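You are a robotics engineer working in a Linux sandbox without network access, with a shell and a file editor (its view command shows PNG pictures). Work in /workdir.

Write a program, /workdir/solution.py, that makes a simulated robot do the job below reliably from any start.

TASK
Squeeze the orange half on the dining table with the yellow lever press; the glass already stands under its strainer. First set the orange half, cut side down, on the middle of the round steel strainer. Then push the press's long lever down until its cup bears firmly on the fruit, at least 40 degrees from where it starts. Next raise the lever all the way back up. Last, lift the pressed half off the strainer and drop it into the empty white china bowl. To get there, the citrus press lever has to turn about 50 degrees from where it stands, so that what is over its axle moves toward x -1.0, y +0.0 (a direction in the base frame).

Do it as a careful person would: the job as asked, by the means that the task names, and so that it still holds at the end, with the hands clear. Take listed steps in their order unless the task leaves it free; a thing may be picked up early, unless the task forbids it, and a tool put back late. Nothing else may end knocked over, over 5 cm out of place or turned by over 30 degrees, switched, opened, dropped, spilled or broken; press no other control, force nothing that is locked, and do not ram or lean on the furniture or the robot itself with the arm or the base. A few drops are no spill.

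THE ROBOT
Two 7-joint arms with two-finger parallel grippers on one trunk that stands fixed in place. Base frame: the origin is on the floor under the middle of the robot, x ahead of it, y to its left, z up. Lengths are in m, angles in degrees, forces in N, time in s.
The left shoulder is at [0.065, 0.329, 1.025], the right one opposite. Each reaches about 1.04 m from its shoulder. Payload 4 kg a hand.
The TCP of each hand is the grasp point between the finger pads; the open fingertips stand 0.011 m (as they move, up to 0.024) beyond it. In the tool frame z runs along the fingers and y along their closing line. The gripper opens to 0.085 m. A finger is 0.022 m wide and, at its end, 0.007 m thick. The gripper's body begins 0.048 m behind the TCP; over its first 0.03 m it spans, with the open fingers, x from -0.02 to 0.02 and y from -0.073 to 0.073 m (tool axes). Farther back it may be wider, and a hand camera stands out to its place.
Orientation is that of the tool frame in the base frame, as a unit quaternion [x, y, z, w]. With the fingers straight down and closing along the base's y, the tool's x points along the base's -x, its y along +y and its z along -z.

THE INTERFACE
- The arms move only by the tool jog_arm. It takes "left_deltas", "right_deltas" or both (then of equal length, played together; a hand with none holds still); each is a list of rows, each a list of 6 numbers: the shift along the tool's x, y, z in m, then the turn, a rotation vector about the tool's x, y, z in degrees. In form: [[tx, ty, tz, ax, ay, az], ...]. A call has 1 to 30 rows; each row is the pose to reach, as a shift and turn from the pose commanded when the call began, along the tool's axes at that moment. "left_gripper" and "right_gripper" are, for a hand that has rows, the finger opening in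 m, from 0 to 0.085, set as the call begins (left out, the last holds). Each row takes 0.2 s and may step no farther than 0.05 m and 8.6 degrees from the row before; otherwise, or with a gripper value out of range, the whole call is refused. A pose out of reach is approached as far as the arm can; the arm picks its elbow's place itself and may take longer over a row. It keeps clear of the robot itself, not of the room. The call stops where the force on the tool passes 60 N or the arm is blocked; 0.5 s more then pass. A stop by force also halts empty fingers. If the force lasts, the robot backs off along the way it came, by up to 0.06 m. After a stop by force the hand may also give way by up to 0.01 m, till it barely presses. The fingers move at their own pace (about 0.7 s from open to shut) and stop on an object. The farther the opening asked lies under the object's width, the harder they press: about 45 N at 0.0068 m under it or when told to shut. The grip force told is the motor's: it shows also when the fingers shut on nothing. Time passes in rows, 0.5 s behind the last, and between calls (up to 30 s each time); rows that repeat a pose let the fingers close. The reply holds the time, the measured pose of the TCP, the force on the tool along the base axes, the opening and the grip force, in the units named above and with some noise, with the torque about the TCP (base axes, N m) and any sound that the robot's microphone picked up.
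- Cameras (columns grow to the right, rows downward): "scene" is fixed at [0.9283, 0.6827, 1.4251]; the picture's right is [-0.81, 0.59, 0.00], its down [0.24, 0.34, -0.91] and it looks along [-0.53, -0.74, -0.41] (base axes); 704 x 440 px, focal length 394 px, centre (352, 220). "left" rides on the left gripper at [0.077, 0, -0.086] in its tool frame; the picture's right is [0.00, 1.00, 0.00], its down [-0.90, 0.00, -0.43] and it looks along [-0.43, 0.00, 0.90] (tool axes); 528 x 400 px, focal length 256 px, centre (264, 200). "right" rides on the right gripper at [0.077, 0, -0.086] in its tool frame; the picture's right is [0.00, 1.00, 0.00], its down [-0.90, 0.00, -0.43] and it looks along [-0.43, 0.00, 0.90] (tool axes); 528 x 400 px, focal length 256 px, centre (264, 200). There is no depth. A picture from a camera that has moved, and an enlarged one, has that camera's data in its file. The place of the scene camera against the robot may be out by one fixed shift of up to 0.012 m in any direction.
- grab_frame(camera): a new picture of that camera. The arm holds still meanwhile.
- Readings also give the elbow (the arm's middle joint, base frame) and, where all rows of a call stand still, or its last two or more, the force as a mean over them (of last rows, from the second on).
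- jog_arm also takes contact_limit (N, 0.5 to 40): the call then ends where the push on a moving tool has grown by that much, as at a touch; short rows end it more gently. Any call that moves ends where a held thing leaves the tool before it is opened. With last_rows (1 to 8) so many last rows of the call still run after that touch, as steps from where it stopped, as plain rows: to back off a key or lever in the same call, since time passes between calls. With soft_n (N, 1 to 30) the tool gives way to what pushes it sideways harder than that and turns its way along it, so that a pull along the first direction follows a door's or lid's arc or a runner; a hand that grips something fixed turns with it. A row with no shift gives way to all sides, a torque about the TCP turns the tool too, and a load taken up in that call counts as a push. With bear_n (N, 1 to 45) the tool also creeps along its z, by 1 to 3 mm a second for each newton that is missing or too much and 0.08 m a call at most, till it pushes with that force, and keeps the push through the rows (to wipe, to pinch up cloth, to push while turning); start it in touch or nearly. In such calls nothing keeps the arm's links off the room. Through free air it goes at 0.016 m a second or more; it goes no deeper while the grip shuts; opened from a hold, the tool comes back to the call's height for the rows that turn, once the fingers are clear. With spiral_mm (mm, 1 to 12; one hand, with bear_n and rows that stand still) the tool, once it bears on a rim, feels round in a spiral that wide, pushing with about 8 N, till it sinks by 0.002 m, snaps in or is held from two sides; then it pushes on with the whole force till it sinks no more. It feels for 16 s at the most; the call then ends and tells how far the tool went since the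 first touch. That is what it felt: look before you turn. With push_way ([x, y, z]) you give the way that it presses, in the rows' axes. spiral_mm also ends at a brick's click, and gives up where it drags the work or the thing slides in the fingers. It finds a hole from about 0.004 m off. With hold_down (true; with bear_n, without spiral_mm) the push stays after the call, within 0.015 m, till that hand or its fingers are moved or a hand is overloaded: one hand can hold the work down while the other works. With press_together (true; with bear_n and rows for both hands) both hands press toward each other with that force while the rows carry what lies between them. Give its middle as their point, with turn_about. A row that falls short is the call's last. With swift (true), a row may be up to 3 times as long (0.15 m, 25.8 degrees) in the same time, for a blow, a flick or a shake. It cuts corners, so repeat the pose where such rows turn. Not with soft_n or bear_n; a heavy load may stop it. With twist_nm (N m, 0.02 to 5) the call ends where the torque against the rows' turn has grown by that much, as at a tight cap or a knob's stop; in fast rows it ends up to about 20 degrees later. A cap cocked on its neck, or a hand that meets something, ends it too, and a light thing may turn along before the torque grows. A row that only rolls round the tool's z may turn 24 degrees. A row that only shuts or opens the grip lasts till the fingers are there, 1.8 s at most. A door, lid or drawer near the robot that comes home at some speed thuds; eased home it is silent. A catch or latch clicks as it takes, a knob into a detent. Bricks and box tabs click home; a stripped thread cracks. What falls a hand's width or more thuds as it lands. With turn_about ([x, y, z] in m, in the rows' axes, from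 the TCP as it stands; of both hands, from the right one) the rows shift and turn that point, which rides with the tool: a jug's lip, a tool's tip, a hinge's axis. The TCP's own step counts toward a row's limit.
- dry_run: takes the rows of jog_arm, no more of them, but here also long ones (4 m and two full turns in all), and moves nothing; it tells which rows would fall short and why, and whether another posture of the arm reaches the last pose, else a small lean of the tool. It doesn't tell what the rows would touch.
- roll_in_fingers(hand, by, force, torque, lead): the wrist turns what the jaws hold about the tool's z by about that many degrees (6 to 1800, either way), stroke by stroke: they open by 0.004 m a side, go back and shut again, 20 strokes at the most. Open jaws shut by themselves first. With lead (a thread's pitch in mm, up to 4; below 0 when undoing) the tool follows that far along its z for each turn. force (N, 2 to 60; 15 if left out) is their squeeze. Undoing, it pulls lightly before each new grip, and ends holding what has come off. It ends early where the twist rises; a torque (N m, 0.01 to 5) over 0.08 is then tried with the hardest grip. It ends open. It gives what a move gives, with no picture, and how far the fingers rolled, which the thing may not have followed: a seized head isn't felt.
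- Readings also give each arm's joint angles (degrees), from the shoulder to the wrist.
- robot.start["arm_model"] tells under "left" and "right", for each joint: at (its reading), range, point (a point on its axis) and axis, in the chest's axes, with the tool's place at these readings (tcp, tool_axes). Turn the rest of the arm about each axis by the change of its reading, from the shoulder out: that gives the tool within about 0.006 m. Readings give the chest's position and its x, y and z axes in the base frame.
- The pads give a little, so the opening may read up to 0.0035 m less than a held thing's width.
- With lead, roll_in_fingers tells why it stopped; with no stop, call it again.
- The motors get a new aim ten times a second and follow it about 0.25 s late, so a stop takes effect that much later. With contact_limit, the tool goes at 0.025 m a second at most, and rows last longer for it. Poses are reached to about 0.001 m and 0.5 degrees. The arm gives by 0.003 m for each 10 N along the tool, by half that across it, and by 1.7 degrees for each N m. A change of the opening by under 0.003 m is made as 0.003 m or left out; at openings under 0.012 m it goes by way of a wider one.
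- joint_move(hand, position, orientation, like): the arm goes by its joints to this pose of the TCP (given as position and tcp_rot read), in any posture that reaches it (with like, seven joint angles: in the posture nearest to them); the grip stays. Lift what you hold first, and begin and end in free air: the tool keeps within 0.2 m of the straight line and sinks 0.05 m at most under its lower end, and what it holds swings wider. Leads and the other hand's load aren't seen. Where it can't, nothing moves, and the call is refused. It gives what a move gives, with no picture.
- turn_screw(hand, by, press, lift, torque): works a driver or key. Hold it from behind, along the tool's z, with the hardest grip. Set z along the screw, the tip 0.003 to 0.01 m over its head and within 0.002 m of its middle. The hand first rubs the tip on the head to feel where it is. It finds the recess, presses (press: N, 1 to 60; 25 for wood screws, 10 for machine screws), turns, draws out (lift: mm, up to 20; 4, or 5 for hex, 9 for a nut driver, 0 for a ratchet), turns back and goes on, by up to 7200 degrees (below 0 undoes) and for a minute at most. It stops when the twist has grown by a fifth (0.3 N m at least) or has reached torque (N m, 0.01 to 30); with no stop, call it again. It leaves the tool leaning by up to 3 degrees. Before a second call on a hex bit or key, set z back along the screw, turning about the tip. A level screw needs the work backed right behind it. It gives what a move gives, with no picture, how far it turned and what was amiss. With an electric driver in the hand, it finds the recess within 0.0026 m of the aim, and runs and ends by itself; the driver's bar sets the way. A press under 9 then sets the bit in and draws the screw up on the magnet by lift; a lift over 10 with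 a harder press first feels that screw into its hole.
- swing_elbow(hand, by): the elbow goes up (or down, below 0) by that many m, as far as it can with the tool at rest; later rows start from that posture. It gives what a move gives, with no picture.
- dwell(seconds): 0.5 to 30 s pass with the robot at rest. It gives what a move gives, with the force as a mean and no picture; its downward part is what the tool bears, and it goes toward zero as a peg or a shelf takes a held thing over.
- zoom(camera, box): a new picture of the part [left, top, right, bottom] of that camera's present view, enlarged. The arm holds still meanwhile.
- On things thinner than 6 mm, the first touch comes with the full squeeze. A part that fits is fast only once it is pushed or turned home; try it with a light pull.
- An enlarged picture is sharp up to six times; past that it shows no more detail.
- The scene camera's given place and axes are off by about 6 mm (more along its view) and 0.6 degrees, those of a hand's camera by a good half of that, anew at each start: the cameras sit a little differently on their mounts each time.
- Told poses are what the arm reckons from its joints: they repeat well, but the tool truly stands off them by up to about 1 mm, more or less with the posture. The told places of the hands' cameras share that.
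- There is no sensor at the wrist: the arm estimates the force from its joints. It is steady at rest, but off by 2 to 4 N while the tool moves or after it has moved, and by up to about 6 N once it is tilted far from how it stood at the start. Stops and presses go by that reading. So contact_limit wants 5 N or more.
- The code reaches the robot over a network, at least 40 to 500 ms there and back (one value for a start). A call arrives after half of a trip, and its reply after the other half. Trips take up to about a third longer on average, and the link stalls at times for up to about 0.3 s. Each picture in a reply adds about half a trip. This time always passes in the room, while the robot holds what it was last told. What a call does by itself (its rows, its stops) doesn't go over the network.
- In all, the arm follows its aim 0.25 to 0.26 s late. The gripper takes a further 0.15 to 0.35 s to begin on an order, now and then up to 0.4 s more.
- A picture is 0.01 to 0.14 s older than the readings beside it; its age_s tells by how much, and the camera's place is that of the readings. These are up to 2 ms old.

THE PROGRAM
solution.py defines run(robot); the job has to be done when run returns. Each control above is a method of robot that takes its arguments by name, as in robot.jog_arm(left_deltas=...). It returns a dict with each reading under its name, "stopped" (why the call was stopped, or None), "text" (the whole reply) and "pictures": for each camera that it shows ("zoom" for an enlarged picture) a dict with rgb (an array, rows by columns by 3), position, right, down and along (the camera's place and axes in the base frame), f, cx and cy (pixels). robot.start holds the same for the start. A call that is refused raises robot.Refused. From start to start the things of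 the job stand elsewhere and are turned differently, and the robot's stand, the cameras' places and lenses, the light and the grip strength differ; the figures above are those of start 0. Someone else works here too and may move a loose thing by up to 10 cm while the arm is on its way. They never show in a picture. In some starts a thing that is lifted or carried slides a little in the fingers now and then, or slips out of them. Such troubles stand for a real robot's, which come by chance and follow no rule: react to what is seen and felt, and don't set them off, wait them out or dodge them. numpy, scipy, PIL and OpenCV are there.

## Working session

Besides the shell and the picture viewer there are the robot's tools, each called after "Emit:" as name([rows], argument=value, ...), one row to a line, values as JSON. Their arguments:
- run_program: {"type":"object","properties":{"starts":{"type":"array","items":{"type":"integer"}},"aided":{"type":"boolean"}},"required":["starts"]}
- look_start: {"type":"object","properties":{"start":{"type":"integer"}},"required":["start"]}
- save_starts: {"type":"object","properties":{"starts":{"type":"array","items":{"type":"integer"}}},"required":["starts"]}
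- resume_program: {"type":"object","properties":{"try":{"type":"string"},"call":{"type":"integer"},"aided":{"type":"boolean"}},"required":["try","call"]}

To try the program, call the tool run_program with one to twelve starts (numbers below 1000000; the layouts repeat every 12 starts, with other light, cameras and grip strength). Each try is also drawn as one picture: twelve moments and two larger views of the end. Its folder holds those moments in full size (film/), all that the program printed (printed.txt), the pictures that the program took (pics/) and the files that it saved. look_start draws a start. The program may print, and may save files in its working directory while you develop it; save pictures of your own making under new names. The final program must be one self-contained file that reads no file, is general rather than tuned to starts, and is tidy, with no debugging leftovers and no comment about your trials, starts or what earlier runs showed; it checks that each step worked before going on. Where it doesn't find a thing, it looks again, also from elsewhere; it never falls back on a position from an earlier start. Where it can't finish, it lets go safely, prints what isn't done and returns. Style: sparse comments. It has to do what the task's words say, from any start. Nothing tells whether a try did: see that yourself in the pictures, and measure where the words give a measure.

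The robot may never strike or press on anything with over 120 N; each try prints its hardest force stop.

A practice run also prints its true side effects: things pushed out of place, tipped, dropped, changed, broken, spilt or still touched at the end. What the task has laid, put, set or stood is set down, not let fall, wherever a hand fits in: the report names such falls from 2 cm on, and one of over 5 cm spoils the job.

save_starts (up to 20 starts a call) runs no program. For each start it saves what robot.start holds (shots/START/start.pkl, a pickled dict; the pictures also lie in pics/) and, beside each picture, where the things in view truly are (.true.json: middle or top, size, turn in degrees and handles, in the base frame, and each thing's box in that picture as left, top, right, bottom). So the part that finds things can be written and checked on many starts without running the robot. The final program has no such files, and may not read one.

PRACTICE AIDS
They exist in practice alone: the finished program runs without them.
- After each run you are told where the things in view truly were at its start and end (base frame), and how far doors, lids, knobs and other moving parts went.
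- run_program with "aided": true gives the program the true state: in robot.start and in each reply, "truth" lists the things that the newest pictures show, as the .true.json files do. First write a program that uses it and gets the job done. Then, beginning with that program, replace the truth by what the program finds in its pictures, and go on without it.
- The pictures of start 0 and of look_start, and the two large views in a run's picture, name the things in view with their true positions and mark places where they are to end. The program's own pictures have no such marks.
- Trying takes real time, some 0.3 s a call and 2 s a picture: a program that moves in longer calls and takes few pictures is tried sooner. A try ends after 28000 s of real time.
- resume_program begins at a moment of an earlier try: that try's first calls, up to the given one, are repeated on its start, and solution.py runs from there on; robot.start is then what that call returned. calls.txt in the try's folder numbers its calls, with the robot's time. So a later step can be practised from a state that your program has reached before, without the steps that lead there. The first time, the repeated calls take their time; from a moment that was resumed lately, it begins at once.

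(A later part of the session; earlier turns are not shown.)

Emit:
run_program(starts=[1,2,3,9], aided=true)

```text
start 1: the program ran to its end; ended at 107 s after 76 calls; force stops 0; side effects: none; picture: runs/009_start1/film.png
truly, at the start (base frame, m): orange half middle [0.499, 0.177, 0.806], turned 140.0 degrees; citrus press strainer top [0.68, -0.07, 0.96], turned -90.0 degrees; citrus press lever middle [0.691, -0.07, 1.131], turned to 0.5 degrees (shut 0.0, open 60.0); china bowl middle [0.677, 0.255, 0.829], turned 93.0 degrees; china lid middle [0.65, 0.46, 0.84], turned -180.0 degrees
truly, at the end (base frame, m): orange half middle [0.572, -0.088, 0.828], turned 0.0 degrees; citrus press strainer top [0.686, -0.069, 0.96], turned -90.0 degrees; citrus press lever middle [0.697, -0.069, 1.132], turned to 0.0 degrees (shut 0.0, open 60.0); china bowl middle [0.677, 0.255, 0.829], turned 93.0 degrees; juice glass middle [0.686, -0.069, 0.858], turned 180.0 degrees; citrus press middle [0.666, -0.069, 0.908], turned -90.0 degrees
truly, parts that move: citrus press lever turns from 0 (shut) to 60 (open) degrees: 0.5 at the start, -0 to 60 on the way, 0 at the end
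9  0.8153]
r t 83.1 [ 0.647 -0.07   1.265] err [-3.7  1.4 -5. ] 1.5 F [ -8.4  -3.5 -15.8] w 0.026 33.8 q [ -30.   70. -113.   62.   30.   61.   74.]   []
   ANG -1.8 push -14.9 [-0.9 -0.9  9.8] [ 0.4747 -0.0249  0.8153]
r t 84.1 [ 0.642 -0.07   1.262] err [-0.3  0.6 -2.8] 0.7 F [ -2.5  -3.4 -11.4] w 0.0255 33.8 q [ -30.   70. -113.   63.   30.   60.   75.]   []
r t 86.7 [ 0.642 -0.07   1.262] err [-0.8  0.8 -2.7] 0.9 F [ 0.1 -3.5 -1.1] w 0.0851 0.1 q [ -30.   70. -113.   63.   29.   59.   75.]   []
r t 88.4 [ 0.617 -0.186  1.284] err [ 0.3 -1.1  0.2] 0.2 F [ 0.4 -4.  -0.2] w 0.0851 0.0 q [ -41.   70. -119.   61.   27.   71.   78.]   []
PIC raised right True [0.572, -0.088, 0.828] 143 bowl [0.677, 0.255, 0.829] S [0.686, -0.069, 0.96] 0.0
l t 90.6 [ 0.557 -0.028  0.857] err [-82.4   2.6  11.7] 0.5 F [ 1.8  0.4 -0.6] w 0.0 27.4 q [ -94.  -74.  -82.  115. -102.   81. -107.]   []
l t 92.4 [0.492 0.027 0.973] err [-82.4   3.6  11.5] 0.5 F [-0.8 -1.6  0.5] w 0.0 27.6 q [ -86.  -61.  -64.  120.  -83.   86. -105.]   []
r t 97.2 [ 0.486 -0.359  1.08 ] err [ 0.3 -0.9 -0.1] 0.2 F [ 3.3 -1.7  0.6] w 0.0851 0.0 q [ -65.   88. -142.  109.   69.   87.  176.]   []
PIC watch2 right True [0.572, -0.088, 0.828] 143 bowl [0.677, 0.255, 0.829] S [0.686, -0.069, 0.96] 0.0
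l t 99.7 [ 0.541 -0.069  1.073] err [-84.    3.1  10.1] 0.8 F [2.  0.4 0.4] w 0.0792 0.1 q [ -95.  -80.  -37.   83.  -87.  108. -176.]   []
PIC again left True [0.572, -0.088, 0.828] 143 bowl [0.677, 0.255, 0.829] S [0.686, -0.069, 0.96] 0.0
l t 100.9 [ 0.524 -0.088  0.877] err [-71.8  16.  151.4] 8.1 F [ 1.2 -1.3  0.8] w 0.0792 0.0 q [ -90.  -87.  -41.   92.  -87.  101. -176.]   []
PIC near2 left True [0.572, -0.088, 0.828] 143 bowl [0.677, 0.255, 0.829] S [0.686, -0.069, 0.96] 0.0
l t 103.0 [ 0.567 -0.088  0.835] err [-77.7  16.1 145.9] 8.2 F [ 1.  -1.8  0.6] w 0.0792 0.1 q [ -91.  -90.  -48.   93.  -91.   94. -176.]   []
l t 105.0 [ 0.567 -0.088  0.835] err [-77.8  16.1 146. ] 8.2 F [ 1.1 -1.8  0.5] w 0.0592 0.0 q [ -91.  -90.  -48.   93.  -91.   94. -176.]   []
PIC closed left True [0.572, -0.088, 0.828] 143 bowl [0.677, 0.255, 0.829] S [0.686, -0.069, 0.96] 0.0
l t 106.8 [ 0.524 -0.088  0.877] err [-71.5  16.5 151.7] 8.2 F [ 3.4 -0.5  0. ] w 0.0592 0.0 q [ -89.  -87.  -42.   92.  -87.  100. -176.]   []
PIC lifted left True [0.572, -0.088, 0.828] 143 bowl [0.677, 0.255, 0.829] S [0.686, -0.069, 0.96] 0.0
PIC lost2 scene True [0.572, -0.088, 0.828] 143 bowl [0.677, 0.255, 0.829] S [0.686, -0.069, 0.96] 0.0

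start 2: the program crashed; ended at 108 s after 73 calls; force stops 0; side effects: citrus is still touched; citrus lever is still touched; picture: runs/009_start2/film.png
truly, at the start (base frame, m): orange half middle [0.505, 0.115, 0.806], turned 20.0 degrees; citrus press strainer top [0.68, -0.07, 0.96], turned -90.0 degrees; citrus press lever middle [0.691, -0.07, 1.131], turned to 0.5 degrees (shut 0.0, open 60.0); china bowl middle [0.699, 0.239, 0.829], turned -9.0 degrees; china lid middle [0.65, 0.46, 0.84], turned -180.0 degrees
truly, at the end (base frame, m): orange half middle [0.545, -0.073, 0.825], turned 143.0 degrees; citrus press strainer top [0.68, -0.07, 0.96], turned -90.0 degrees; citrus press lever middle [0.643, -0.07, 1.019], turned to 60.0 degrees (shut 0.0, open 60.0); china bowl middle [0.699, 0.239, 0.829], turned -9.0 degrees; citrus press middle [0.66, -0.07, 0.908], turned -90.0 degrees; juice glass middle [0.68, -0.07, 0.858], turned -180.0 degrees; peach middle [0.962, 0.168, 0.918], turned 85.0 degrees; peach middle [1.013, 0.109, 0.915], turned -40.0 degrees
truly, parts that move: citrus press lever turns from 0 (shut) to 60 (open) degrees: 0.5 at the start, 0.5 to 60 on the way, 60 at the end
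[-2.9  0.5 25. ] [ 0.5997 -0.0241  0.8352]
r t 99.9 [ 0.506 -0.07   1.006] err [-1.2  0.3 26.7] 1.9 F [1.6 1.6 1.7] w 0.0276 24.1 q [ -49.  105. -100.  121.   74.   14.  118.] stopped in row 2 (right hand): the held thing left the tool; the commanded pose is now the measured one  []
   ANG 60.1 push 1.7 [-2.7  1.2  3.8] [ 0.6003 -0.0242  0.8353]
r t 101.6 [ 0.508 -0.07   0.997] err [-0.9  0.5 35.7] 2.5 F [-2.1 -0.1  9.3] w 0.0291 23.3 q [ -49.  107. -100.  121.   75.   14.  121.] stopped in row 2 (right hand): the held thing left the tool; the commanded pose is now the measured one  []
   ANG 60.1 push 9.3 [-1.3  0.8  3.1] [ 0.6    -0.0242  0.8353]
r t 103.1 [ 0.509 -0.07   0.988] err [ 0.6  0.8 44.7] 3.8 F [-1.  -0.6 14.8] w 0.0304 24.1 q [ -49.  108. -100.  120.   73.   12.  127.] stopped in row 2 (right hand): the held thing left the tool; the commanded pose is now the measured one  []
   ANG 60.1 push 14.8 [-0.9  0.1  2.6] [ 0.5999 -0.0244  0.8353]
   ANG 60.1 push 14.5 [-1.3  0.4  2.8] [ 0.5999 -0.0244  0.8353]
PIC pressed scene True [0.545, -0.073, 0.825] 156 bowl [0.699, 0.239, 0.829] S [0.68, -0.07, 0.96] 60.0
r t 107.9 [ 0.521 -0.07   1.122] err [-12.6   0.3 -89.5] 24.9 F [-1.1  0.8  7. ] w 0.0273 23.6 q [-50. 103. -98. 120.  70.  12. 120.] stopped in row 3 (right hand): the held thing left the tool; the commanded pose is now the measured one  []
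   ANG 60.1 push 7.0 [-1.6  0.4  3.1] [ 0.5998 -0.0243  0.8353]
Traceback (most recent call last):
  File "solution.py", line 53, in run
    try: job(io)
         ~~~^^^^
  File "solution.py", line 131, in job
    arc(c,40);ang();arc(40,15);a,f0=ang();arc(15,3);c=3
                    ~~~^^^^^^^
  File "solution.py", line 125, in arc
    return Rh.play([lev(piv,x) for x in np.linspace(a0,a1,int(np.ceil(abs(a1-a0)/step))+1)[1:]])
           ~~~~~~~^^^^^^^^^^^^^^^^^^^^^^^^^^^^^^^^^^^^^^^^^^^^^^^^^^^^^^^^^^^^^^^^^^^^^^^^^^^^^^
  File "solution.py", line 24, in play
    rep=s.io.last=s.io.robot.jog_arm(**a)
                  ~~~~~~~~~~~~~~~~~~^^^^^
Refused: row 1 steps farther than a row can; nothing moved

start 3: the program ran to its end; ended at 117 s after 89 calls; force stops 0; side effects: none; picture: runs/009_start3/film.png
truly, at the start (base frame, m): orange half middle [0.522, 0.283, 0.806], turned -56.0 degrees; citrus press strainer top [0.68, -0.07, 0.96], turned -90.0 degrees; citrus press lever middle [0.691, -0.07, 1.131], turned to 0.5 degrees (shut 0.0, open 60.0); china bowl middle [0.725, 0.169, 0.829], turned -87.0 degrees; china lid middle [0.65, 0.46, 0.84], turned -180.0 degrees
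truly, at the end (base frame, m): orange half middle [0.522, 0.283, 0.806], turned -56.0 degrees; citrus press strainer top [0.688, -0.069, 0.96], turned -90.0 degrees; citrus press lever middle [0.7, -0.069, 1.132], turned to 0.0 degrees (shut 0.0, open 60.0); china bowl middle [0.725, 0.169, 0.829], turned -87.0 degrees; china lid middle [0.65, 0.46, 0.84], turned -180.0 degrees; juice glass middle [0.688, -0.069, 0.858], turned -180.0 degrees; citrus press middle [0.668, -0.069, 0.908], turned -90.0 degrees
truly, parts that move: citrus press lever turns from 0 (shut) to 60 (open) degrees: 0.5 at the start, -0 to 60 on the way, 0 at the end
is now the measured one  []
   ANG 0.0 push -7.0 [-1.8 -1.8  0.2] [ 0.5582 -0.0276  0.8348]
r t 91.9 [ 0.672 -0.07   1.276] err [-13.9   1.1 -12.7] 3.3 F [-12.7  -0.2 -18.7] w 0.0281 43.6 q [152. -68.  70.  52.  25.  72.  73.]   []
   ANG -5.0 push -19.4 [ 3.8  0.2 11.7] [ 0.5632 -0.027   0.8432]
r t 92.9 [ 0.655 -0.07   1.269] err [-3.   0.7 -6.8] 1.0 F [-11.5  -2.5 -20.3] w 0.0272 44.1 q [149. -69.  69.  60.  26.  64.  74.]   []
r t 96.4 [ 0.655 -0.07   1.269] err [-4.5  2.3 -6.7] 1.8 F [ 0.9  0.6 -2.9] w 0.0851 0.1 q [148. -69.  69.  61.  25.  63.  72.]   []
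r t 97.9 [ 0.617 -0.186  1.284] err [2.2 0.3 0.8] 2.2 F [ 0.7  1.3 -2. ] w 0.0851 0.0 q [136. -70.  62.  63.  23.  71.  77.]   []
PIC raised right True [0.522, 0.283, 0.806] 0 bowl [0.725, 0.169, 0.829] S [0.688, -0.069, 0.96] 0.0
l t 100.0 [ 0.557 -0.028  0.857] err [ 6.3  1.  30.9] 3.3 F [ 0.3 -1.5 -0.7] w 0.0 35.4 q [-107.  -69.  -88.   98.  -97.   79. -112.]   []
l t 101.7 [0.492 0.027 0.973] err [12.2  1.6 33.4] 3.3 F [ 0.4 -0.7 -1.9] w 0.0 35.4 q [-102.  -57.  -75.  103.  -83.   87. -111.]   []
r t 106.5 [ 0.488 -0.359  1.08 ] err [-4.7  0.   6.4] 1.7 F [ 1.6  0.7 -2.4] w 0.0851 0.1 q [112. -86.  37. 110.  65.  88. 175.]   []
PIC watch2 right True [0.522, 0.283, 0.806] 0 bowl [0.725, 0.169, 0.829] S [0.688, -0.069, 0.96] 0.0
l t 108.6 [ 0.543 -0.069  1.073] err [12.9  9.4 21.2] 5.1 F [ 0.  -0.9 -1.8] w 0.0792 0.0 q [-108.  -75.  -44.   69.  -94.  106. -176.]   []
PIC again left True [0.522, 0.283, 0.806] 0 bowl [0.725, 0.169, 0.829] S [0.688, -0.069, 0.96] 0.0
l t 111.8 [0.474 0.283 0.855] err [22.4 13.9 24.9] 5.4 F [-0.5 -2.3 -0.8] w 0.0792 0.1 q [-128.  -79.  -70.  144. -110.   98.  -86.]   []
PIC near2 left True [0.522, 0.283, 0.806] 0 bowl [0.725, 0.169, 0.829] S [0.688, -0.069, 0.96] 0.0
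l t 113.9 [0.517 0.283 0.813] err [19.  10.8 22. ] 5.3 F [-0.6 -1.6  0.8] w 0.0792 0.0 q [-129.  -87.  -79.  138. -122.   95.  -92.]   []
l t 115.6 [0.517 0.283 0.813] err [18.9 10.8 22.1] 5.3 F [-0.6 -1.5  0.9] w 0.0592 0.0 q [-129.  -87.  -79.  138. -122.   95.  -92.]   []
PIC closed left True [0.522, 0.283, 0.806] 0 bowl [0.725, 0.169, 0.829] S [0.688, -0.069, 0.96] 0.0
l t 117.3 [0.474 0.283 0.855] err [22.  13.4 24.8] 5.2 F [ 0.3 -0.2 -0.6] w 0.0592 0.0 q [-128.  -79.  -70.  144. -110.   98.  -86.]   []
PIC lifted left True [0.522, 0.283, 0.806] 0 bowl [0.725, 0.169, 0.829] S [0.688, -0.069, 0.96] 0.0
PIC lost2 scene True [0.522, 0.283, 0.806] 0 bowl [0.725, 0.169, 0.829] S [0.688, -0.069, 0.96] 0.0

start 9: the program crashed; ended at 113 s after 65 calls; force stops 3, the hardest at 65 N; side effects: citrus lever is still touched; picture: runs/009_start9/film.png
truly, at the start (base frame, m): orange half middle [0.498, 0.028, 0.806], turned 154.0 degrees; citrus press strainer top [0.68, -0.12, 0.96], turned -90.0 degrees; citrus press lever middle [0.691, -0.12, 1.131], turned to 0.5 degrees (shut 0.0, open 60.0); china bowl middle [0.595, 0.193, 0.829], turned 177.0 degrees; china lid middle [0.65, 0.41, 0.84], turned -180.0 degrees
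truly, at the end (base frame, m): orange half middle [0.498, 0.028, 0.806], turned 154.0 degrees; citrus press strainer top [0.68, -0.12, 0.96], turned -90.0 degrees; citrus press lever middle [0.643, -0.12, 1.019], turned to 60.0 degrees (shut 0.0, open 60.0); china bowl middle [0.595, 0.193, 0.829], turned 177.0 degrees; juice glass middle [0.68, -0.12, 0.858], turned 180.0 degrees; citrus press middle [0.66, -0.12, 0.907], turned -90.0 degrees
truly, parts that move: citrus press lever turns from 0 (shut) to 60 (open) degrees: 0.5 at the start, 0.5 to 60 on the way, 60 at the end
opped in row 2 (right hand): the held thing left the tool; the commanded pose is now the measured one  []
   ANG 60.0 push 10.6 [-1.6 -0.6  0.8] [ 0.5347 -0.0343  0.8509]
r t 106.1 [ 0.508 -0.12   0.997] err [ 0.6  1.1 36.5] 2.6 F [-3.4  2.9 10.3] w 0.0285 23.6 q [ 122. -113.   73.  122.   65.   27.  128.] stopped in row 2 (right hand): the force on the tool passed its limit at 60 N (the readings are from after the stop); the commanded pose is now the measured one  []
   ANG 59.9 push 10.3 [-2.3 -0.5  0.2] [ 0.5347 -0.0344  0.851 ]
r t 107.5 [ 0.509 -0.12   0.988] err [ 0.9  0.9 45.3] 3.0 F [-1.5  4.7 10.5] w 0.0291 23.6 q [ 123. -114.   72.  122.   64.   27.  132.] stopped in row 2 (right hand): the force on the tool passed its limit at 65 N (the readings are from after the stop); the commanded pose is now the measured one  []
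   ANG 60.0 push 10.5 [-3.1  0.   0.2] [ 0.5347 -0.0342  0.8509]
   ANG 60.0 push 10.0 [-3.  -0.2  0.1] [ 0.5347 -0.0341  0.8509]
PIC pressed scene True [0.498, 0.028, 0.806] 0 bowl [0.595, 0.193, 0.829] S [0.68, -0.12, 0.96] 60.0
r t 112.3 [ 0.521 -0.12   1.122] err [-11.2   0.5 -88.9] 28.5 F [-4.4  1.7 11.1] w 0.0288 24.0 q [ 122. -113.   74.  122.   63.   25.  133.] stopped in row 2 (right hand): the force on the tool passed its limit at 60 N (the readings are from after the stop); the commanded pose is now the measured one  []
   ANG 60.0 push 11.1 [-3.1  0.1  0.1] [ 0.5347 -0.0343  0.851 ]
Traceback (most recent call last):
  File "solution.py", line 53, in run
    try: job(io)
         ~~~^^^^
  File "solution.py", line 131, in job
    arc(c,40);ang();arc(40,15);a,f0=ang();arc(15,3);c=3
                    ~~~^^^^^^^
  File "solution.py", line 125, in arc
    return Rh.play([lev(piv,x) for x in np.linspace(a0,a1,int(np.ceil(abs(a1-a0)/step))+1)[1:]])
           ~~~~~~~^^^^^^^^^^^^^^^^^^^^^^^^^^^^^^^^^^^^^^^^^^^^^^^^^^^^^^^^^^^^^^^^^^^^^^^^^^^^^^
  File "solution.py", line 24, in play
    rep=s.io.last=s.io.robot.jog_arm(**a)
                  ~~~~~~~~~~~~~~~~~~^^^^^
Refused: row 1 steps farther than a row can; nothing moved
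```

```bash
cd /workdir; for s in 1 2 3 9; do echo == $s; head -34 runs/009_start$s/printed.txt | sed -e 's/  */ /g' -e 's/ bowl.*//' -e 's/by as much.*//' | cut -c1-190; done
```

```text
== 1
l t 1.8 [0.4 0.22 1.13] err [-0.1 -0.7 0.1] 0.2 F [ 1.5 -0.7 -0.8] w 0.0851 0.1 q [ -71. -36. -44. 110. -43. 73. -139.] []
PIC survey left True [0.499, 0.177, 0.806] 0
r t 3.9 [ 0.4 -0.33 1.13] err [-0.5 0.5 -0.3] 0.3 F [ 0. -1.9 -1.3] w 0.0851 0.1 q [ -95. 44. -136. 114. 44. 67. 153.] []
PIC survey right True [0.499, 0.177, 0.806] 0
r t 6.0 [ 0.48 -0.36 1.08] err [-0. 0.2 0. ] 0.3 F [ 0.4 -0.8 0.5] w 0.0851 0.1 q [ -66. 88. -142. 110. 68. 86. 175.] []
PIC watch right True [0.499, 0.177, 0.806] 0
l t 8.3 [0.464 0.177 0.923] err [-0.4 0.1 -0.5] 0.3 F [ 0.7 -0.3 0.4] w 0.0851 0.0 q [ -93. -44. -88. 126. -72. 42. -135.] []
PIC pre left True [0.499, 0.177, 0.806] 0
l t 10.4 [0.458 0.177 0.848] err [-0.3 -0.2 0.1] 0.3 F [ 1.1 -1.2 -0.3] w 0.0851 0.2 q [ -92. -71. -91. 145. -127. 54. -103.] []
PIC near left True [0.499, 0.177, 0.806] 0
l t 12.0 [0.494 0.177 0.816] err [-0.3 -0.2 -0. ] 0.3 F [ 0.5 -0.3 -0.5] w 0.0851 0.1 q [ -98. -77. -96. 140. -133. 57. -103.] []
l t 14.0 [0.494 0.177 0.798] err [-0. -0.1 6.7] 0.2 F [ 0.4 -2.6 -0.8] w 0.0851 0.3 q [ -99. -79. -98. 140. -135. 58. -103.] stopped in row 7 (left hand): the force on the tool changed 
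l t 15.0 [0.494 0.177 0.813] err [-0.3 -0.2 -0.5] 0.3 F [ 1.1 -1.3 -0.8] w 0.0851 0.1 q [ -98. -78. -97. 140. -133. 57. -103.] []
l t 17.5 [0.494 0.177 0.813] err [-0.7 -0.1 -0.2] 0.2 F [ 1.6 -1.3 -1.1] w 0.0649 20.1 q [ -98. -78. -97. 140. -133. 57. -103.] []
PIC closed left True [0.499, 0.177, 0.806] 0
l t 19.1 [0.494 0.177 0.853] err [-0.2 -0.2 -0.2] 0.2 F [ 1.2 -1.6 -2.1] w 0.0649 19.6 q [ -97. -70. -92. 140. -125. 53. -104.] []
PIC lifted left True [0.5, 0.177, 0.846] 0
l t 21.3 [0.54 0.177 1.033] err [-0.1 0. -0.2] 0.2 F [ 2.1 -1. -2.7] w 0.0649 19.2 q [ -91. -48. -75. 120. -80. 45. -131.] []
l t 24.1 [ 0.555 -0.07 1.033] err [-0.5 1.7 -0.7] 0.5 F [ 1.7 0. -2.7] w 0.0649 19.7 q [ -93. -84. -54. 88. -88. 80. -175.] []
PIC front left True [0.561, -0.068, 1.026] 0
PIC front right True [0.561, -0.068, 1.026] 0
l t 25.2 [ 0.637 -0.07 1.021] err [-83. 2.2 11.7] 0.5 F [ 1.7 0. -2.6] w 0.0649 19.5 q [ -93. -84. -54. 88. -88. 80. -175.] []
l t 27.2 [ 0.673 -0.07 0.986] err [-83.5 1.5 11. ] 0.5 F [ 2.2 -1.8 -1.1] w 0.0649 19.6 q [ -96. -85. -59. 86. -91. 75. -175.] []
PIC over left True [0.596, -0.069, 0.99] 0
l t 30.3 [ 0.673 -0.07 0.966] err [-83.1 1.5 11.6] 0.5 F [2.2 0.3 1.9] w 0.0645 18.7 q [ -96. -87. -60. 88. -92. 74. -175.] []
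l t 32.1 [ 0.673 -0.07 0.966] err [-83.1 1.5 11.7] 0.6 F [2.3 0.4 1.7] w 0.0796 0.0 q [ -96. -87. -60. 88. -92. 74. -175.] ['heard']
l t 33.7 [ 0.63 -0.07 1.008] err [-82.8 2. 11.5] 0.6 F [ 1. -1.8 -1.4] w 0.0796 0.1 q [ -91. -83. -57. 90. -86. 77. -175.] []
l t 35.4 [ 0.535 -0.07 1.073] err [-83.7 2.7 9.6] 1.2 F [ 0.9 -2.5 -0.8] w 0.0796 0.0 q [ -94. -80. -38. 84. -86. 108. -175.] []
PIC placed left True [0.566, -0.09, 0.828] 143
PIC placed right True [0.566, -0.09, 0.828] 143
l t 37.8 [0.492 0.027 0.973] err [-82.7 3.5 11.5] 0.7 F [ 3.2 0.3 -0.5] w 0.0 27.6 q [ -86. -61. -64. 120. -83. 87. -105.] []
l t 39.5 [ 0.557 -0.028 0.845] err [-82.4 3. 11.3] 0.7 F [-1. -1.7 -0.3] w 0.0 27.7 q [ -94. -75. -83. 116. -104. 80. -106.] []
l t 41.5 [ 0.557 -0.028 0.827] err [-82.7 2.6 11.1] 0.6 F [0.1 0.2 0. ] w 0.0 27.4 q [ -94. -77. -85. 116. -107. 80. -105.] []
l t 42.9 [ 0.557 -0.027 0.817] err [-82.4 3.6 11.3] 0.6 F [ 1.5 -0.2 1. ] w 0.0 26.8 q [ -95. -78. -85. 117. -108. 80. -104.] []
== 2
l t 1.9 [0.4 0.22 1.13] err [-0.5 -0.3 0.4] 0.3 F [-0.6 0.6 -0.3] w 0.0853 0.1 q [ -68. -34. -44. 110. -42. 72. -141.] []
PIC survey left True [0.505, 0.115, 0.806] 0
r t 4.4 [ 0.4 -0.33 1.13] err [0.1 0.2 0.7] 0.2 F [ 2.6 -0.5 -0.8] w 0.0853 0.1 q [ -95. 44. -136. 114. 44. 68. 153.] []
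PIC survey right True [0.505, 0.115, 0.806] 0
r t 6.9 [ 0.48 -0.36 1.08] err [ 0.4 0.6 -0.5] 0.4 F [2.4 0.3 0.2] w 0.0853 0.0 q [ -66. 88. -142. 110. 68. 86. 176.] []
PIC watch right True [0.505, 0.115, 0.806] 0
l t 9.6 [0.47 0.115 0.923] err [-0.7 0.4 -0.1] 0.2 F [-1.9 1.3 0.4] w 0.0853 0.0 q [ -89. -45. -94. 120. -64. 39. -153.] []
PIC pre left True [0.505, 0.115, 0.806] 0
l t 12.3 [0.464 0.115 0.848] err [-0. -0.1 0.1] 0.3 F [-0.3 0.7 0.9] w 0.0853 0.1 q [ -84. -67. -98. 136. -124. 37. -114.] []
PIC near left True [0.505, 0.115, 0.806] 0
l t 14.2 [0.5 0.115 0.816] err [ 0.8 0.1 -0.4] 0.3 F [-0.8 0.8 0.8] w 0.0853 0.0 q [ -91. -73. -101. 132. -130. 42. -113.] []
l t 16.3 [0.5 0.115 0.798] err [-0. 0.3 7. ] 0.2 F [-0.9 1.2 1. ] w 0.0853 0.1 q [ -91. -75. -102. 132. -132. 43. -113.] stopped in row 7 (left hand): the force on the tool changed 
l t 17.5 [0.5 0.115 0.813] err [-0. 0.3 0.2] 0.3 F [-0.7 0.8 -2.1] w 0.0853 0.1 q [ -91. -74. -101. 132. -130. 42. -113.] []
l t 19.9 [0.5 0.115 0.813] err [-0.1 0.3 0.1] 0.3 F [-1. 0.9 -2. ] w 0.0655 12.5 q [ -91. -74. -101. 132. -130. 42. -113.] []
PIC closed left True [0.505, 0.115, 0.806] 1
l t 21.9 [0.5 0.115 0.853] err [-0.2 -0.6 -0. ] 0.3 F [-0.8 1.6 -2.9] w 0.0655 12.8 q [ -89. -66. -98. 132. -122. 38. -114.] []
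PIC lifted left True [0.506, 0.114, 0.846] 1
l t 24.1 [0.54 0.115 1.033] err [-0.8 -0.6 0.6] 0.4 F [0.7 0.5 0.9] w 0.0593 0.1 q [ -86. -49. -79. 114. -72. 41. -147.] stopped in row 7 (left hand): the held thing left the tool; the comma
PIC front left True [0.545, 0.139, 0.806] 1
PIC front right True [0.545, 0.139, 0.806] 1
PIC lost scene True [0.545, 0.139, 0.806] 1
l t 28.8 [0.45 0.114 1.05 ] err [ 0.1 0.1 -0.3] 0.3 F [0.3 0.9 0.4] w 0.0853 0.1 q [ -86. -76. -44. 122. -80. 82. -141.] []
PIC lost left True [0.545, 0.139, 0.806] 1
l t 31.1 [0.51 0.139 0.923] err [ 0.2 0. -0.1] 0.3 F [-0.8 -0.5 1.4] w 0.0853 0.0 q [-102. -78. -64. 116. -87. 84. -137.] []
PIC pre left True [0.545, 0.139, 0.806] 1
l t 33.1 [0.504 0.139 0.848] err [-0.1 0.1 0.4] 0.2 F [1. 0.7 0.6] w 0.0853 0.0 q [ -94. -96. -72. 134. -115. 75. -132.] []
PIC near left True [0.545, 0.139, 0.806] 1
l t 35.0 [0.54 0.139 0.816] err [0.3 0.8 0.1] 0.2 F [ 0.9 -0.2 -0.3] w 0.0853 0.1 q [ -98. -100. -77. 129. -122. 74. -134.] []
l t 37.2 [0.54 0.139 0.798] err [-0.1 -0.1 7.1] 0.4 F [0.8 0.3 1.1] w 0.0853 0.2 q [ -98. -101. -78. 130. -124. 73. -134.] stopped in row 7 (left hand): the force on the tool changed 
l t 38.4 [0.54 0.139 0.813] err [-0.4 0. -0.4] 0.4 F [ 0.6 0.3 -1.4] w 0.0853 0.1 q [ -98. -100. -77. 130. -123. 73. -134.] []
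l t 40.6 [0.54 0.139 0.813] err [ 0.2 0.9 -0.1] 0.3 F [ 0. 0.2 -0.6] w 0.0663 14.8 q [ -98. -100. -77. 129. -122. 73. -133.] []
PIC closed left True [0.546, 0.14, 0.806] 0
l t 42.5 [0.54 0.139 0.853] err [0.3 0.6 0.2] 0.3 F [ 0.5 0.6 -3.5] w 0.066 14.3 q [ -99. -94. -72. 129. -116. 74. -132.] []
PIC lifted left True [0.546, 0.14, 0.847] 0
== 3
l t 1.8 [0.4 0.22 1.13] err [ 0.1 -0.3 -0.3] 0.3 F [-0.4 -0.6 -0.2] w 0.0851 0.1 q [ -72. -37. -44. 110. -45. 74. -138.] []
PIC survey left True [0.522, 0.283, 0.806] 0
r t 3.8 [ 0.4 -0.33 1.13] err [ 0. -0.2 0. ] 0.2 F [ 0.7 -1.3 -2.3] w 0.0851 0.1 q [ 86. -47. 39. 116. 46. 72. 148.] []
PIC survey right True [0.522, 0.283, 0.806] 0
r t 5.8 [ 0.48 -0.36 1.08] err [ 0.4 0. -0.5] 0.2 F [-0.1 -0.2 -2.2] w 0.0851 0.1 q [111. -88. 37. 112. 66. 87. 175.] []
PIC watch right True [0.522, 0.283, 0.806] 0
l t 8.1 [0.487 0.283 0.923] err [-0.3 0.6 0.6] 0.3 F [ 1.6 0.2 -0.7] w 0.0851 0.1 q [-114. -33. -96. 129. -76. 38. -112.] []
PIC pre left True [0.522, 0.283, 0.806] 0
l t 10.4 [0.481 0.283 0.848] err [ 2.5 0. 20.2] 4.3 F [ 1.8 -0.5 -0.7] w 0.0851 0.0 q [-118. -62. -87. 145. -116. 68. -82.] []
PIC near left True [0.522, 0.283, 0.806] 0
l t 11.8 [0.517 0.283 0.816] err [-0.3 -0.1 17.3] 4.4 F [-0.1 -0.6 -0.5] w 0.0851 0.1 q [-123. -68. -94. 141. -123. 70. -84.] []
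l t 13.8 [0.517 0.283 0.798] err [-1. -0.1 17.8] 4.3 F [ 0.3 -0.1 0.3] w 0.0851 0.0 q [-124. -72. -97. 141. -127. 72. -82.] []
l t 14.7 [0.517 0.283 0.813] err [-0. 0. 18.] 4.3 F [ 0.2 -0.7 -0.2] w 0.0851 0.1 q [-123. -69. -94. 141. -124. 70. -83.] []
l t 16.5 [0.517 0.283 0.813] err [-0. 0.1 18. ] 4.3 F [ 0.2 -0.6 -0.5] w 0.0592 0.1 q [-123. -69. -94. 141. -124. 70. -83.] []
PIC closed left True [0.522, 0.283, 0.806] 0
l t 17.9 [0.517 0.283 0.853] err [ 3.2 0.3 17.7] 4.3 F [ 0.6 -2. -1.6] w 0.0592 0.1 q [-120. -62. -89. 139. -115. 66. -87.] []
PIC lifted left True [0.522, 0.283, 0.806] 0
l t 19.5 [0.487 0.283 0.923] err [ 8.5 0.5 19.9] 4.3 F [-0.6 -0.9 -1.3] w 0.0851 0.0 q [-116. -52. -76. 122. -75. 69. -115.] []
PIC pre left True [0.522, 0.283, 0.806] 0
l t 21.1 [0.481 0.283 0.848] err [ 2.8 0.3 20.3] 4.3 F [-0.4 -0.8 0.8] w 0.0851 0.0 q [-118. -67. -83. 145. -114. 74. -86.] []
PIC near left True [0.522, 0.283, 0.806] 0
l t 22.6 [0.517 0.283 0.816] err [ 0.2 -0.3 17.3] 4.4 F [-0.5 -0.3 -1.2] w 0.0851 0.0 q [-122. -73. -90. 141. -122. 74. -88.] []
l t 24.5 [0.517 0.283 0.798] err [-0.9 -0.3 17.5] 4.4 F [ 0.4 1. -1.3] w 0.0851 0.1 q [-123. -76. -93. 141. -126. 76. -87.] []
l t 25.5 [0.517 0.283 0.813] err [-0.1 0.4 18.2] 4.4 F [-0.3 -1.2 -0.2] w 0.0851 0.1 q [-122. -73. -90. 141. -122. 74. -87.] []
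l t 27.4 [0.517 0.283 0.813] err [-0.1 0.4 18.2] 4.4 F [-0.1 -1.2 -0.3] w 0.0592 0.2 q [-122. -73. -90. 141. -122. 74. -87.] []
PIC closed left True [0.522, 0.283, 0.806] 0
l t 28.9 [0.517 0.283 0.853] err [ 3.5 0.3 18.1] 4.4 F [ 0.1 -1.3 -0.7] w 0.0592 0.0 q [-120. -67. -85. 138. -114. 71. -90.] []
PIC lifted left True [0.522, 0.283, 0.806] 0
l t 30.4 [0.487 0.283 0.923] err [ 8.4 -0.3 19.6] 4.6 F [-0.1 -0.3 -1.2] w 0.0851 0.0 q [-116. -57. -73. 121. -76. 74. -114.] []
PIC pre left True [0.522, 0.283, 0.806] 0
l t 32.0 [0.481 0.283 0.848] err [ 3.3 -0.1 20.7] 4.4 F [ 1.6 -1.2 -0.6] w 0.0851 0.1 q [-119. -70. -79. 145. -112. 78. -88.] []
PIC near left True [0.522, 0.283, 0.806] 0
l t 33.5 [0.517 0.283 0.816] err [ 0.2 0.2 17.4] 4.5 F [-0.3 -0.7 -0.3] w 0.0851 0.0 q [-122. -76. -87. 140. -121. 78. -90.] []
l t 35.5 [0.517 0.283 0.798] err [-1.4 0.1 18.2] 4.5 F [-0.1 -0.6 -0.8] w 0.0851 0.1 q [-123. -79. -90. 141. -125. 79. -89.] []
== 9
l t 2.0 [0.4 0.22 1.13] err [ 0.3 0.2 -0.2] 0.2 F [-2.4 1.9 0.2] w 0.0851 0.0 q [ -64. -32. -44. 110. -39. 68. -144.] []
PIC survey left True [0.498, 0.028, 0.806] 0
r t 5.0 [ 0.4 -0.33 1.13] err [ 0. -0.2 -0.2] 0.1 F [-2.5 0.9 1.8] w 0.0851 0.1 q [ 85. -46. 39. 116. 45. 71. 148.] []
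PIC survey right True [0.498, 0.028, 0.806] 0
r t 8.1 [ 0.48 -0.41 1.08] err [-0.1 0.2 -0.8] 0.2 F [-1.5 1.1 2.2] w 0.0851 0.2 q [122. -96. 18. 106. 72. 110. 175.] []
PIC watch right True [0.498, 0.028, 0.806] 0
l t 11.2 [0.463 0.028 0.923] err [-15.9 48.4 51.3] 2.6 F [-3.1 1.3 1.4] w 0.0851 0.1 q [ -79. -36. -94. 114. -42. 39. -175.] []
PIC pre left True [0.498, 0.028, 0.806] 0
l t 14.4 [0.457 0.028 0.848] err [-16. 48.3 51.6] 2.3 F [-3.7 1. -0.5] w 0.0851 0.1 q [ -96. -30. -139. 133. -60. -16. -166.] []
PIC near left True [0.498, 0.028, 0.806] 0
l t 16.8 [0.493 0.028 0.816] err [-15.3 46.3 51.7] 2.3 F [-2.9 1.2 1.3] w 0.0851 0.0 q [-112. -34. -151. 130. -48. -22. -176.] []
l t 19.1 [0.493 0.028 0.798] err [-15.5 46.8 52.1] 2.3 F [-2.5 0.7 1.2] w 0.0851 0.1 q [-119. -36. -161. 131. -48. -28. -175.] []
l t 20.4 [0.493 0.028 0.813] err [-16.3 46.7 51.8] 2.3 F [-1.9 0.6 0. ] w 0.0851 0.1 q [-117. -33. -158. 131. -51. -25. -172.] []
l t 22.6 [0.493 0.028 0.813] err [-16.3 46.8 51.6] 2.3 F [-1.9 0.6 0. ] w 0.0592 0.0 q [-117. -33. -158. 131. -51. -26. -172.] []
PIC closed left True [0.498, 0.028, 0.806] 0
l t 25.0 [0.493 0.028 0.853] err [-15.9 46.5 51.9] 2.3 F [-2.8 -0.6 -0.2] w 0.0592 0.0 q [-110. -28. -150. 129. -65. -19. -156.] []
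PIC lifted left True [0.498, 0.028, 0.806] 0
l t 28.8 [0.463 0.028 0.923] err [-15.8 48. 52. ] 2.5 F [-2. -0.9 -1.1] w 0.0851 0.2 q [-130. -12. -171. 115. -148. -32. -64.] []
PIC pre left True [0.498, 0.028, 0.806] 0
l t 32.7 [0.457 0.028 0.848] err [-15.7 48.5 51.4] 2.5 F [-1.8 -0.9 0.4] w 0.0851 0.1 q [-100. -29. -143. 133. -62. -19. -164.] []
PIC near left True [0.498, 0.028, 0.806] 0
l t 35.3 [0.493 0.028 0.816] err [-15.6 47.1 51.2] 2.5 F [-2.2 0.8 1.2] w 0.0851 0.0 q [-112. -34. -152. 131. -48. -22. -176.] []
l t 37.6 [0.493 0.028 0.798] err [-15.7 46.5 51.4] 2.5 F [-2.5 1.1 3.7] w 0.0851 0.0 q [-119. -36. -161. 131. -48. -28. -176.] []
l t 39.0 [0.493 0.028 0.813] err [-15.8 46.8 51.9] 2.5 F [-3.3 -0.1 -0.7] w 0.0851 0.0 q [-117. -34. -158. 131. -51. -26. -172.] []
l t 41.3 [0.493 0.028 0.813] err [-15.8 46.9 51.6] 2.5 F [-3.2 -0.1 -0.7] w 0.0592 0.1 q [-117. -34. -158. 131. -51. -26. -172.] []
PIC closed left True [0.498, 0.028, 0.806] 0
l t 43.7 [0.493 0.028 0.853] err [-15.5 46.7 51.8] 2.5 F [-3.4 -0.7 -0.7] w 0.0592 0.2 q [-110. -28. -150. 129. -64. -19. -156.] []
PIC lifted left True [0.498, 0.028, 0.806] 0
l t 47.6 [0.463 0.028 0.923] err [-15.4 48.5 52.1] 2.6 F [-2.6 0.1 0.5] w 0.0851 0.0 q [-130. -12. -171. 116. -147. -32. -64.] []
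PIC pre left True [0.498, 0.028, 0.806] 0
l t 51.6 [0.457 0.028 0.848] err [-15.3 48.2 51.4] 2.6 F [-1.3 0.1 2.3] w 0.0851 0.0 q [-100. -28. -143. 133. -63. -19. -163.] []
PIC near left True [0.498, 0.028, 0.806] 0
l t 54.0 [0.493 0.028 0.816] err [-15.8 47. 51.5] 2.5 F [-3. -1. 2.1] w 0.0851 0.1 q [-112. -34. -152. 131. -48. -22. -175.] []
l t 56.3 [0.493 0.028 0.798] err [-15.7 46.9 52.3] 2.5 F [-3.1 -1. 1.5] w 0.0851 0.0 q [-119. -36. -161. 131. -48. -28. -175.] []
```

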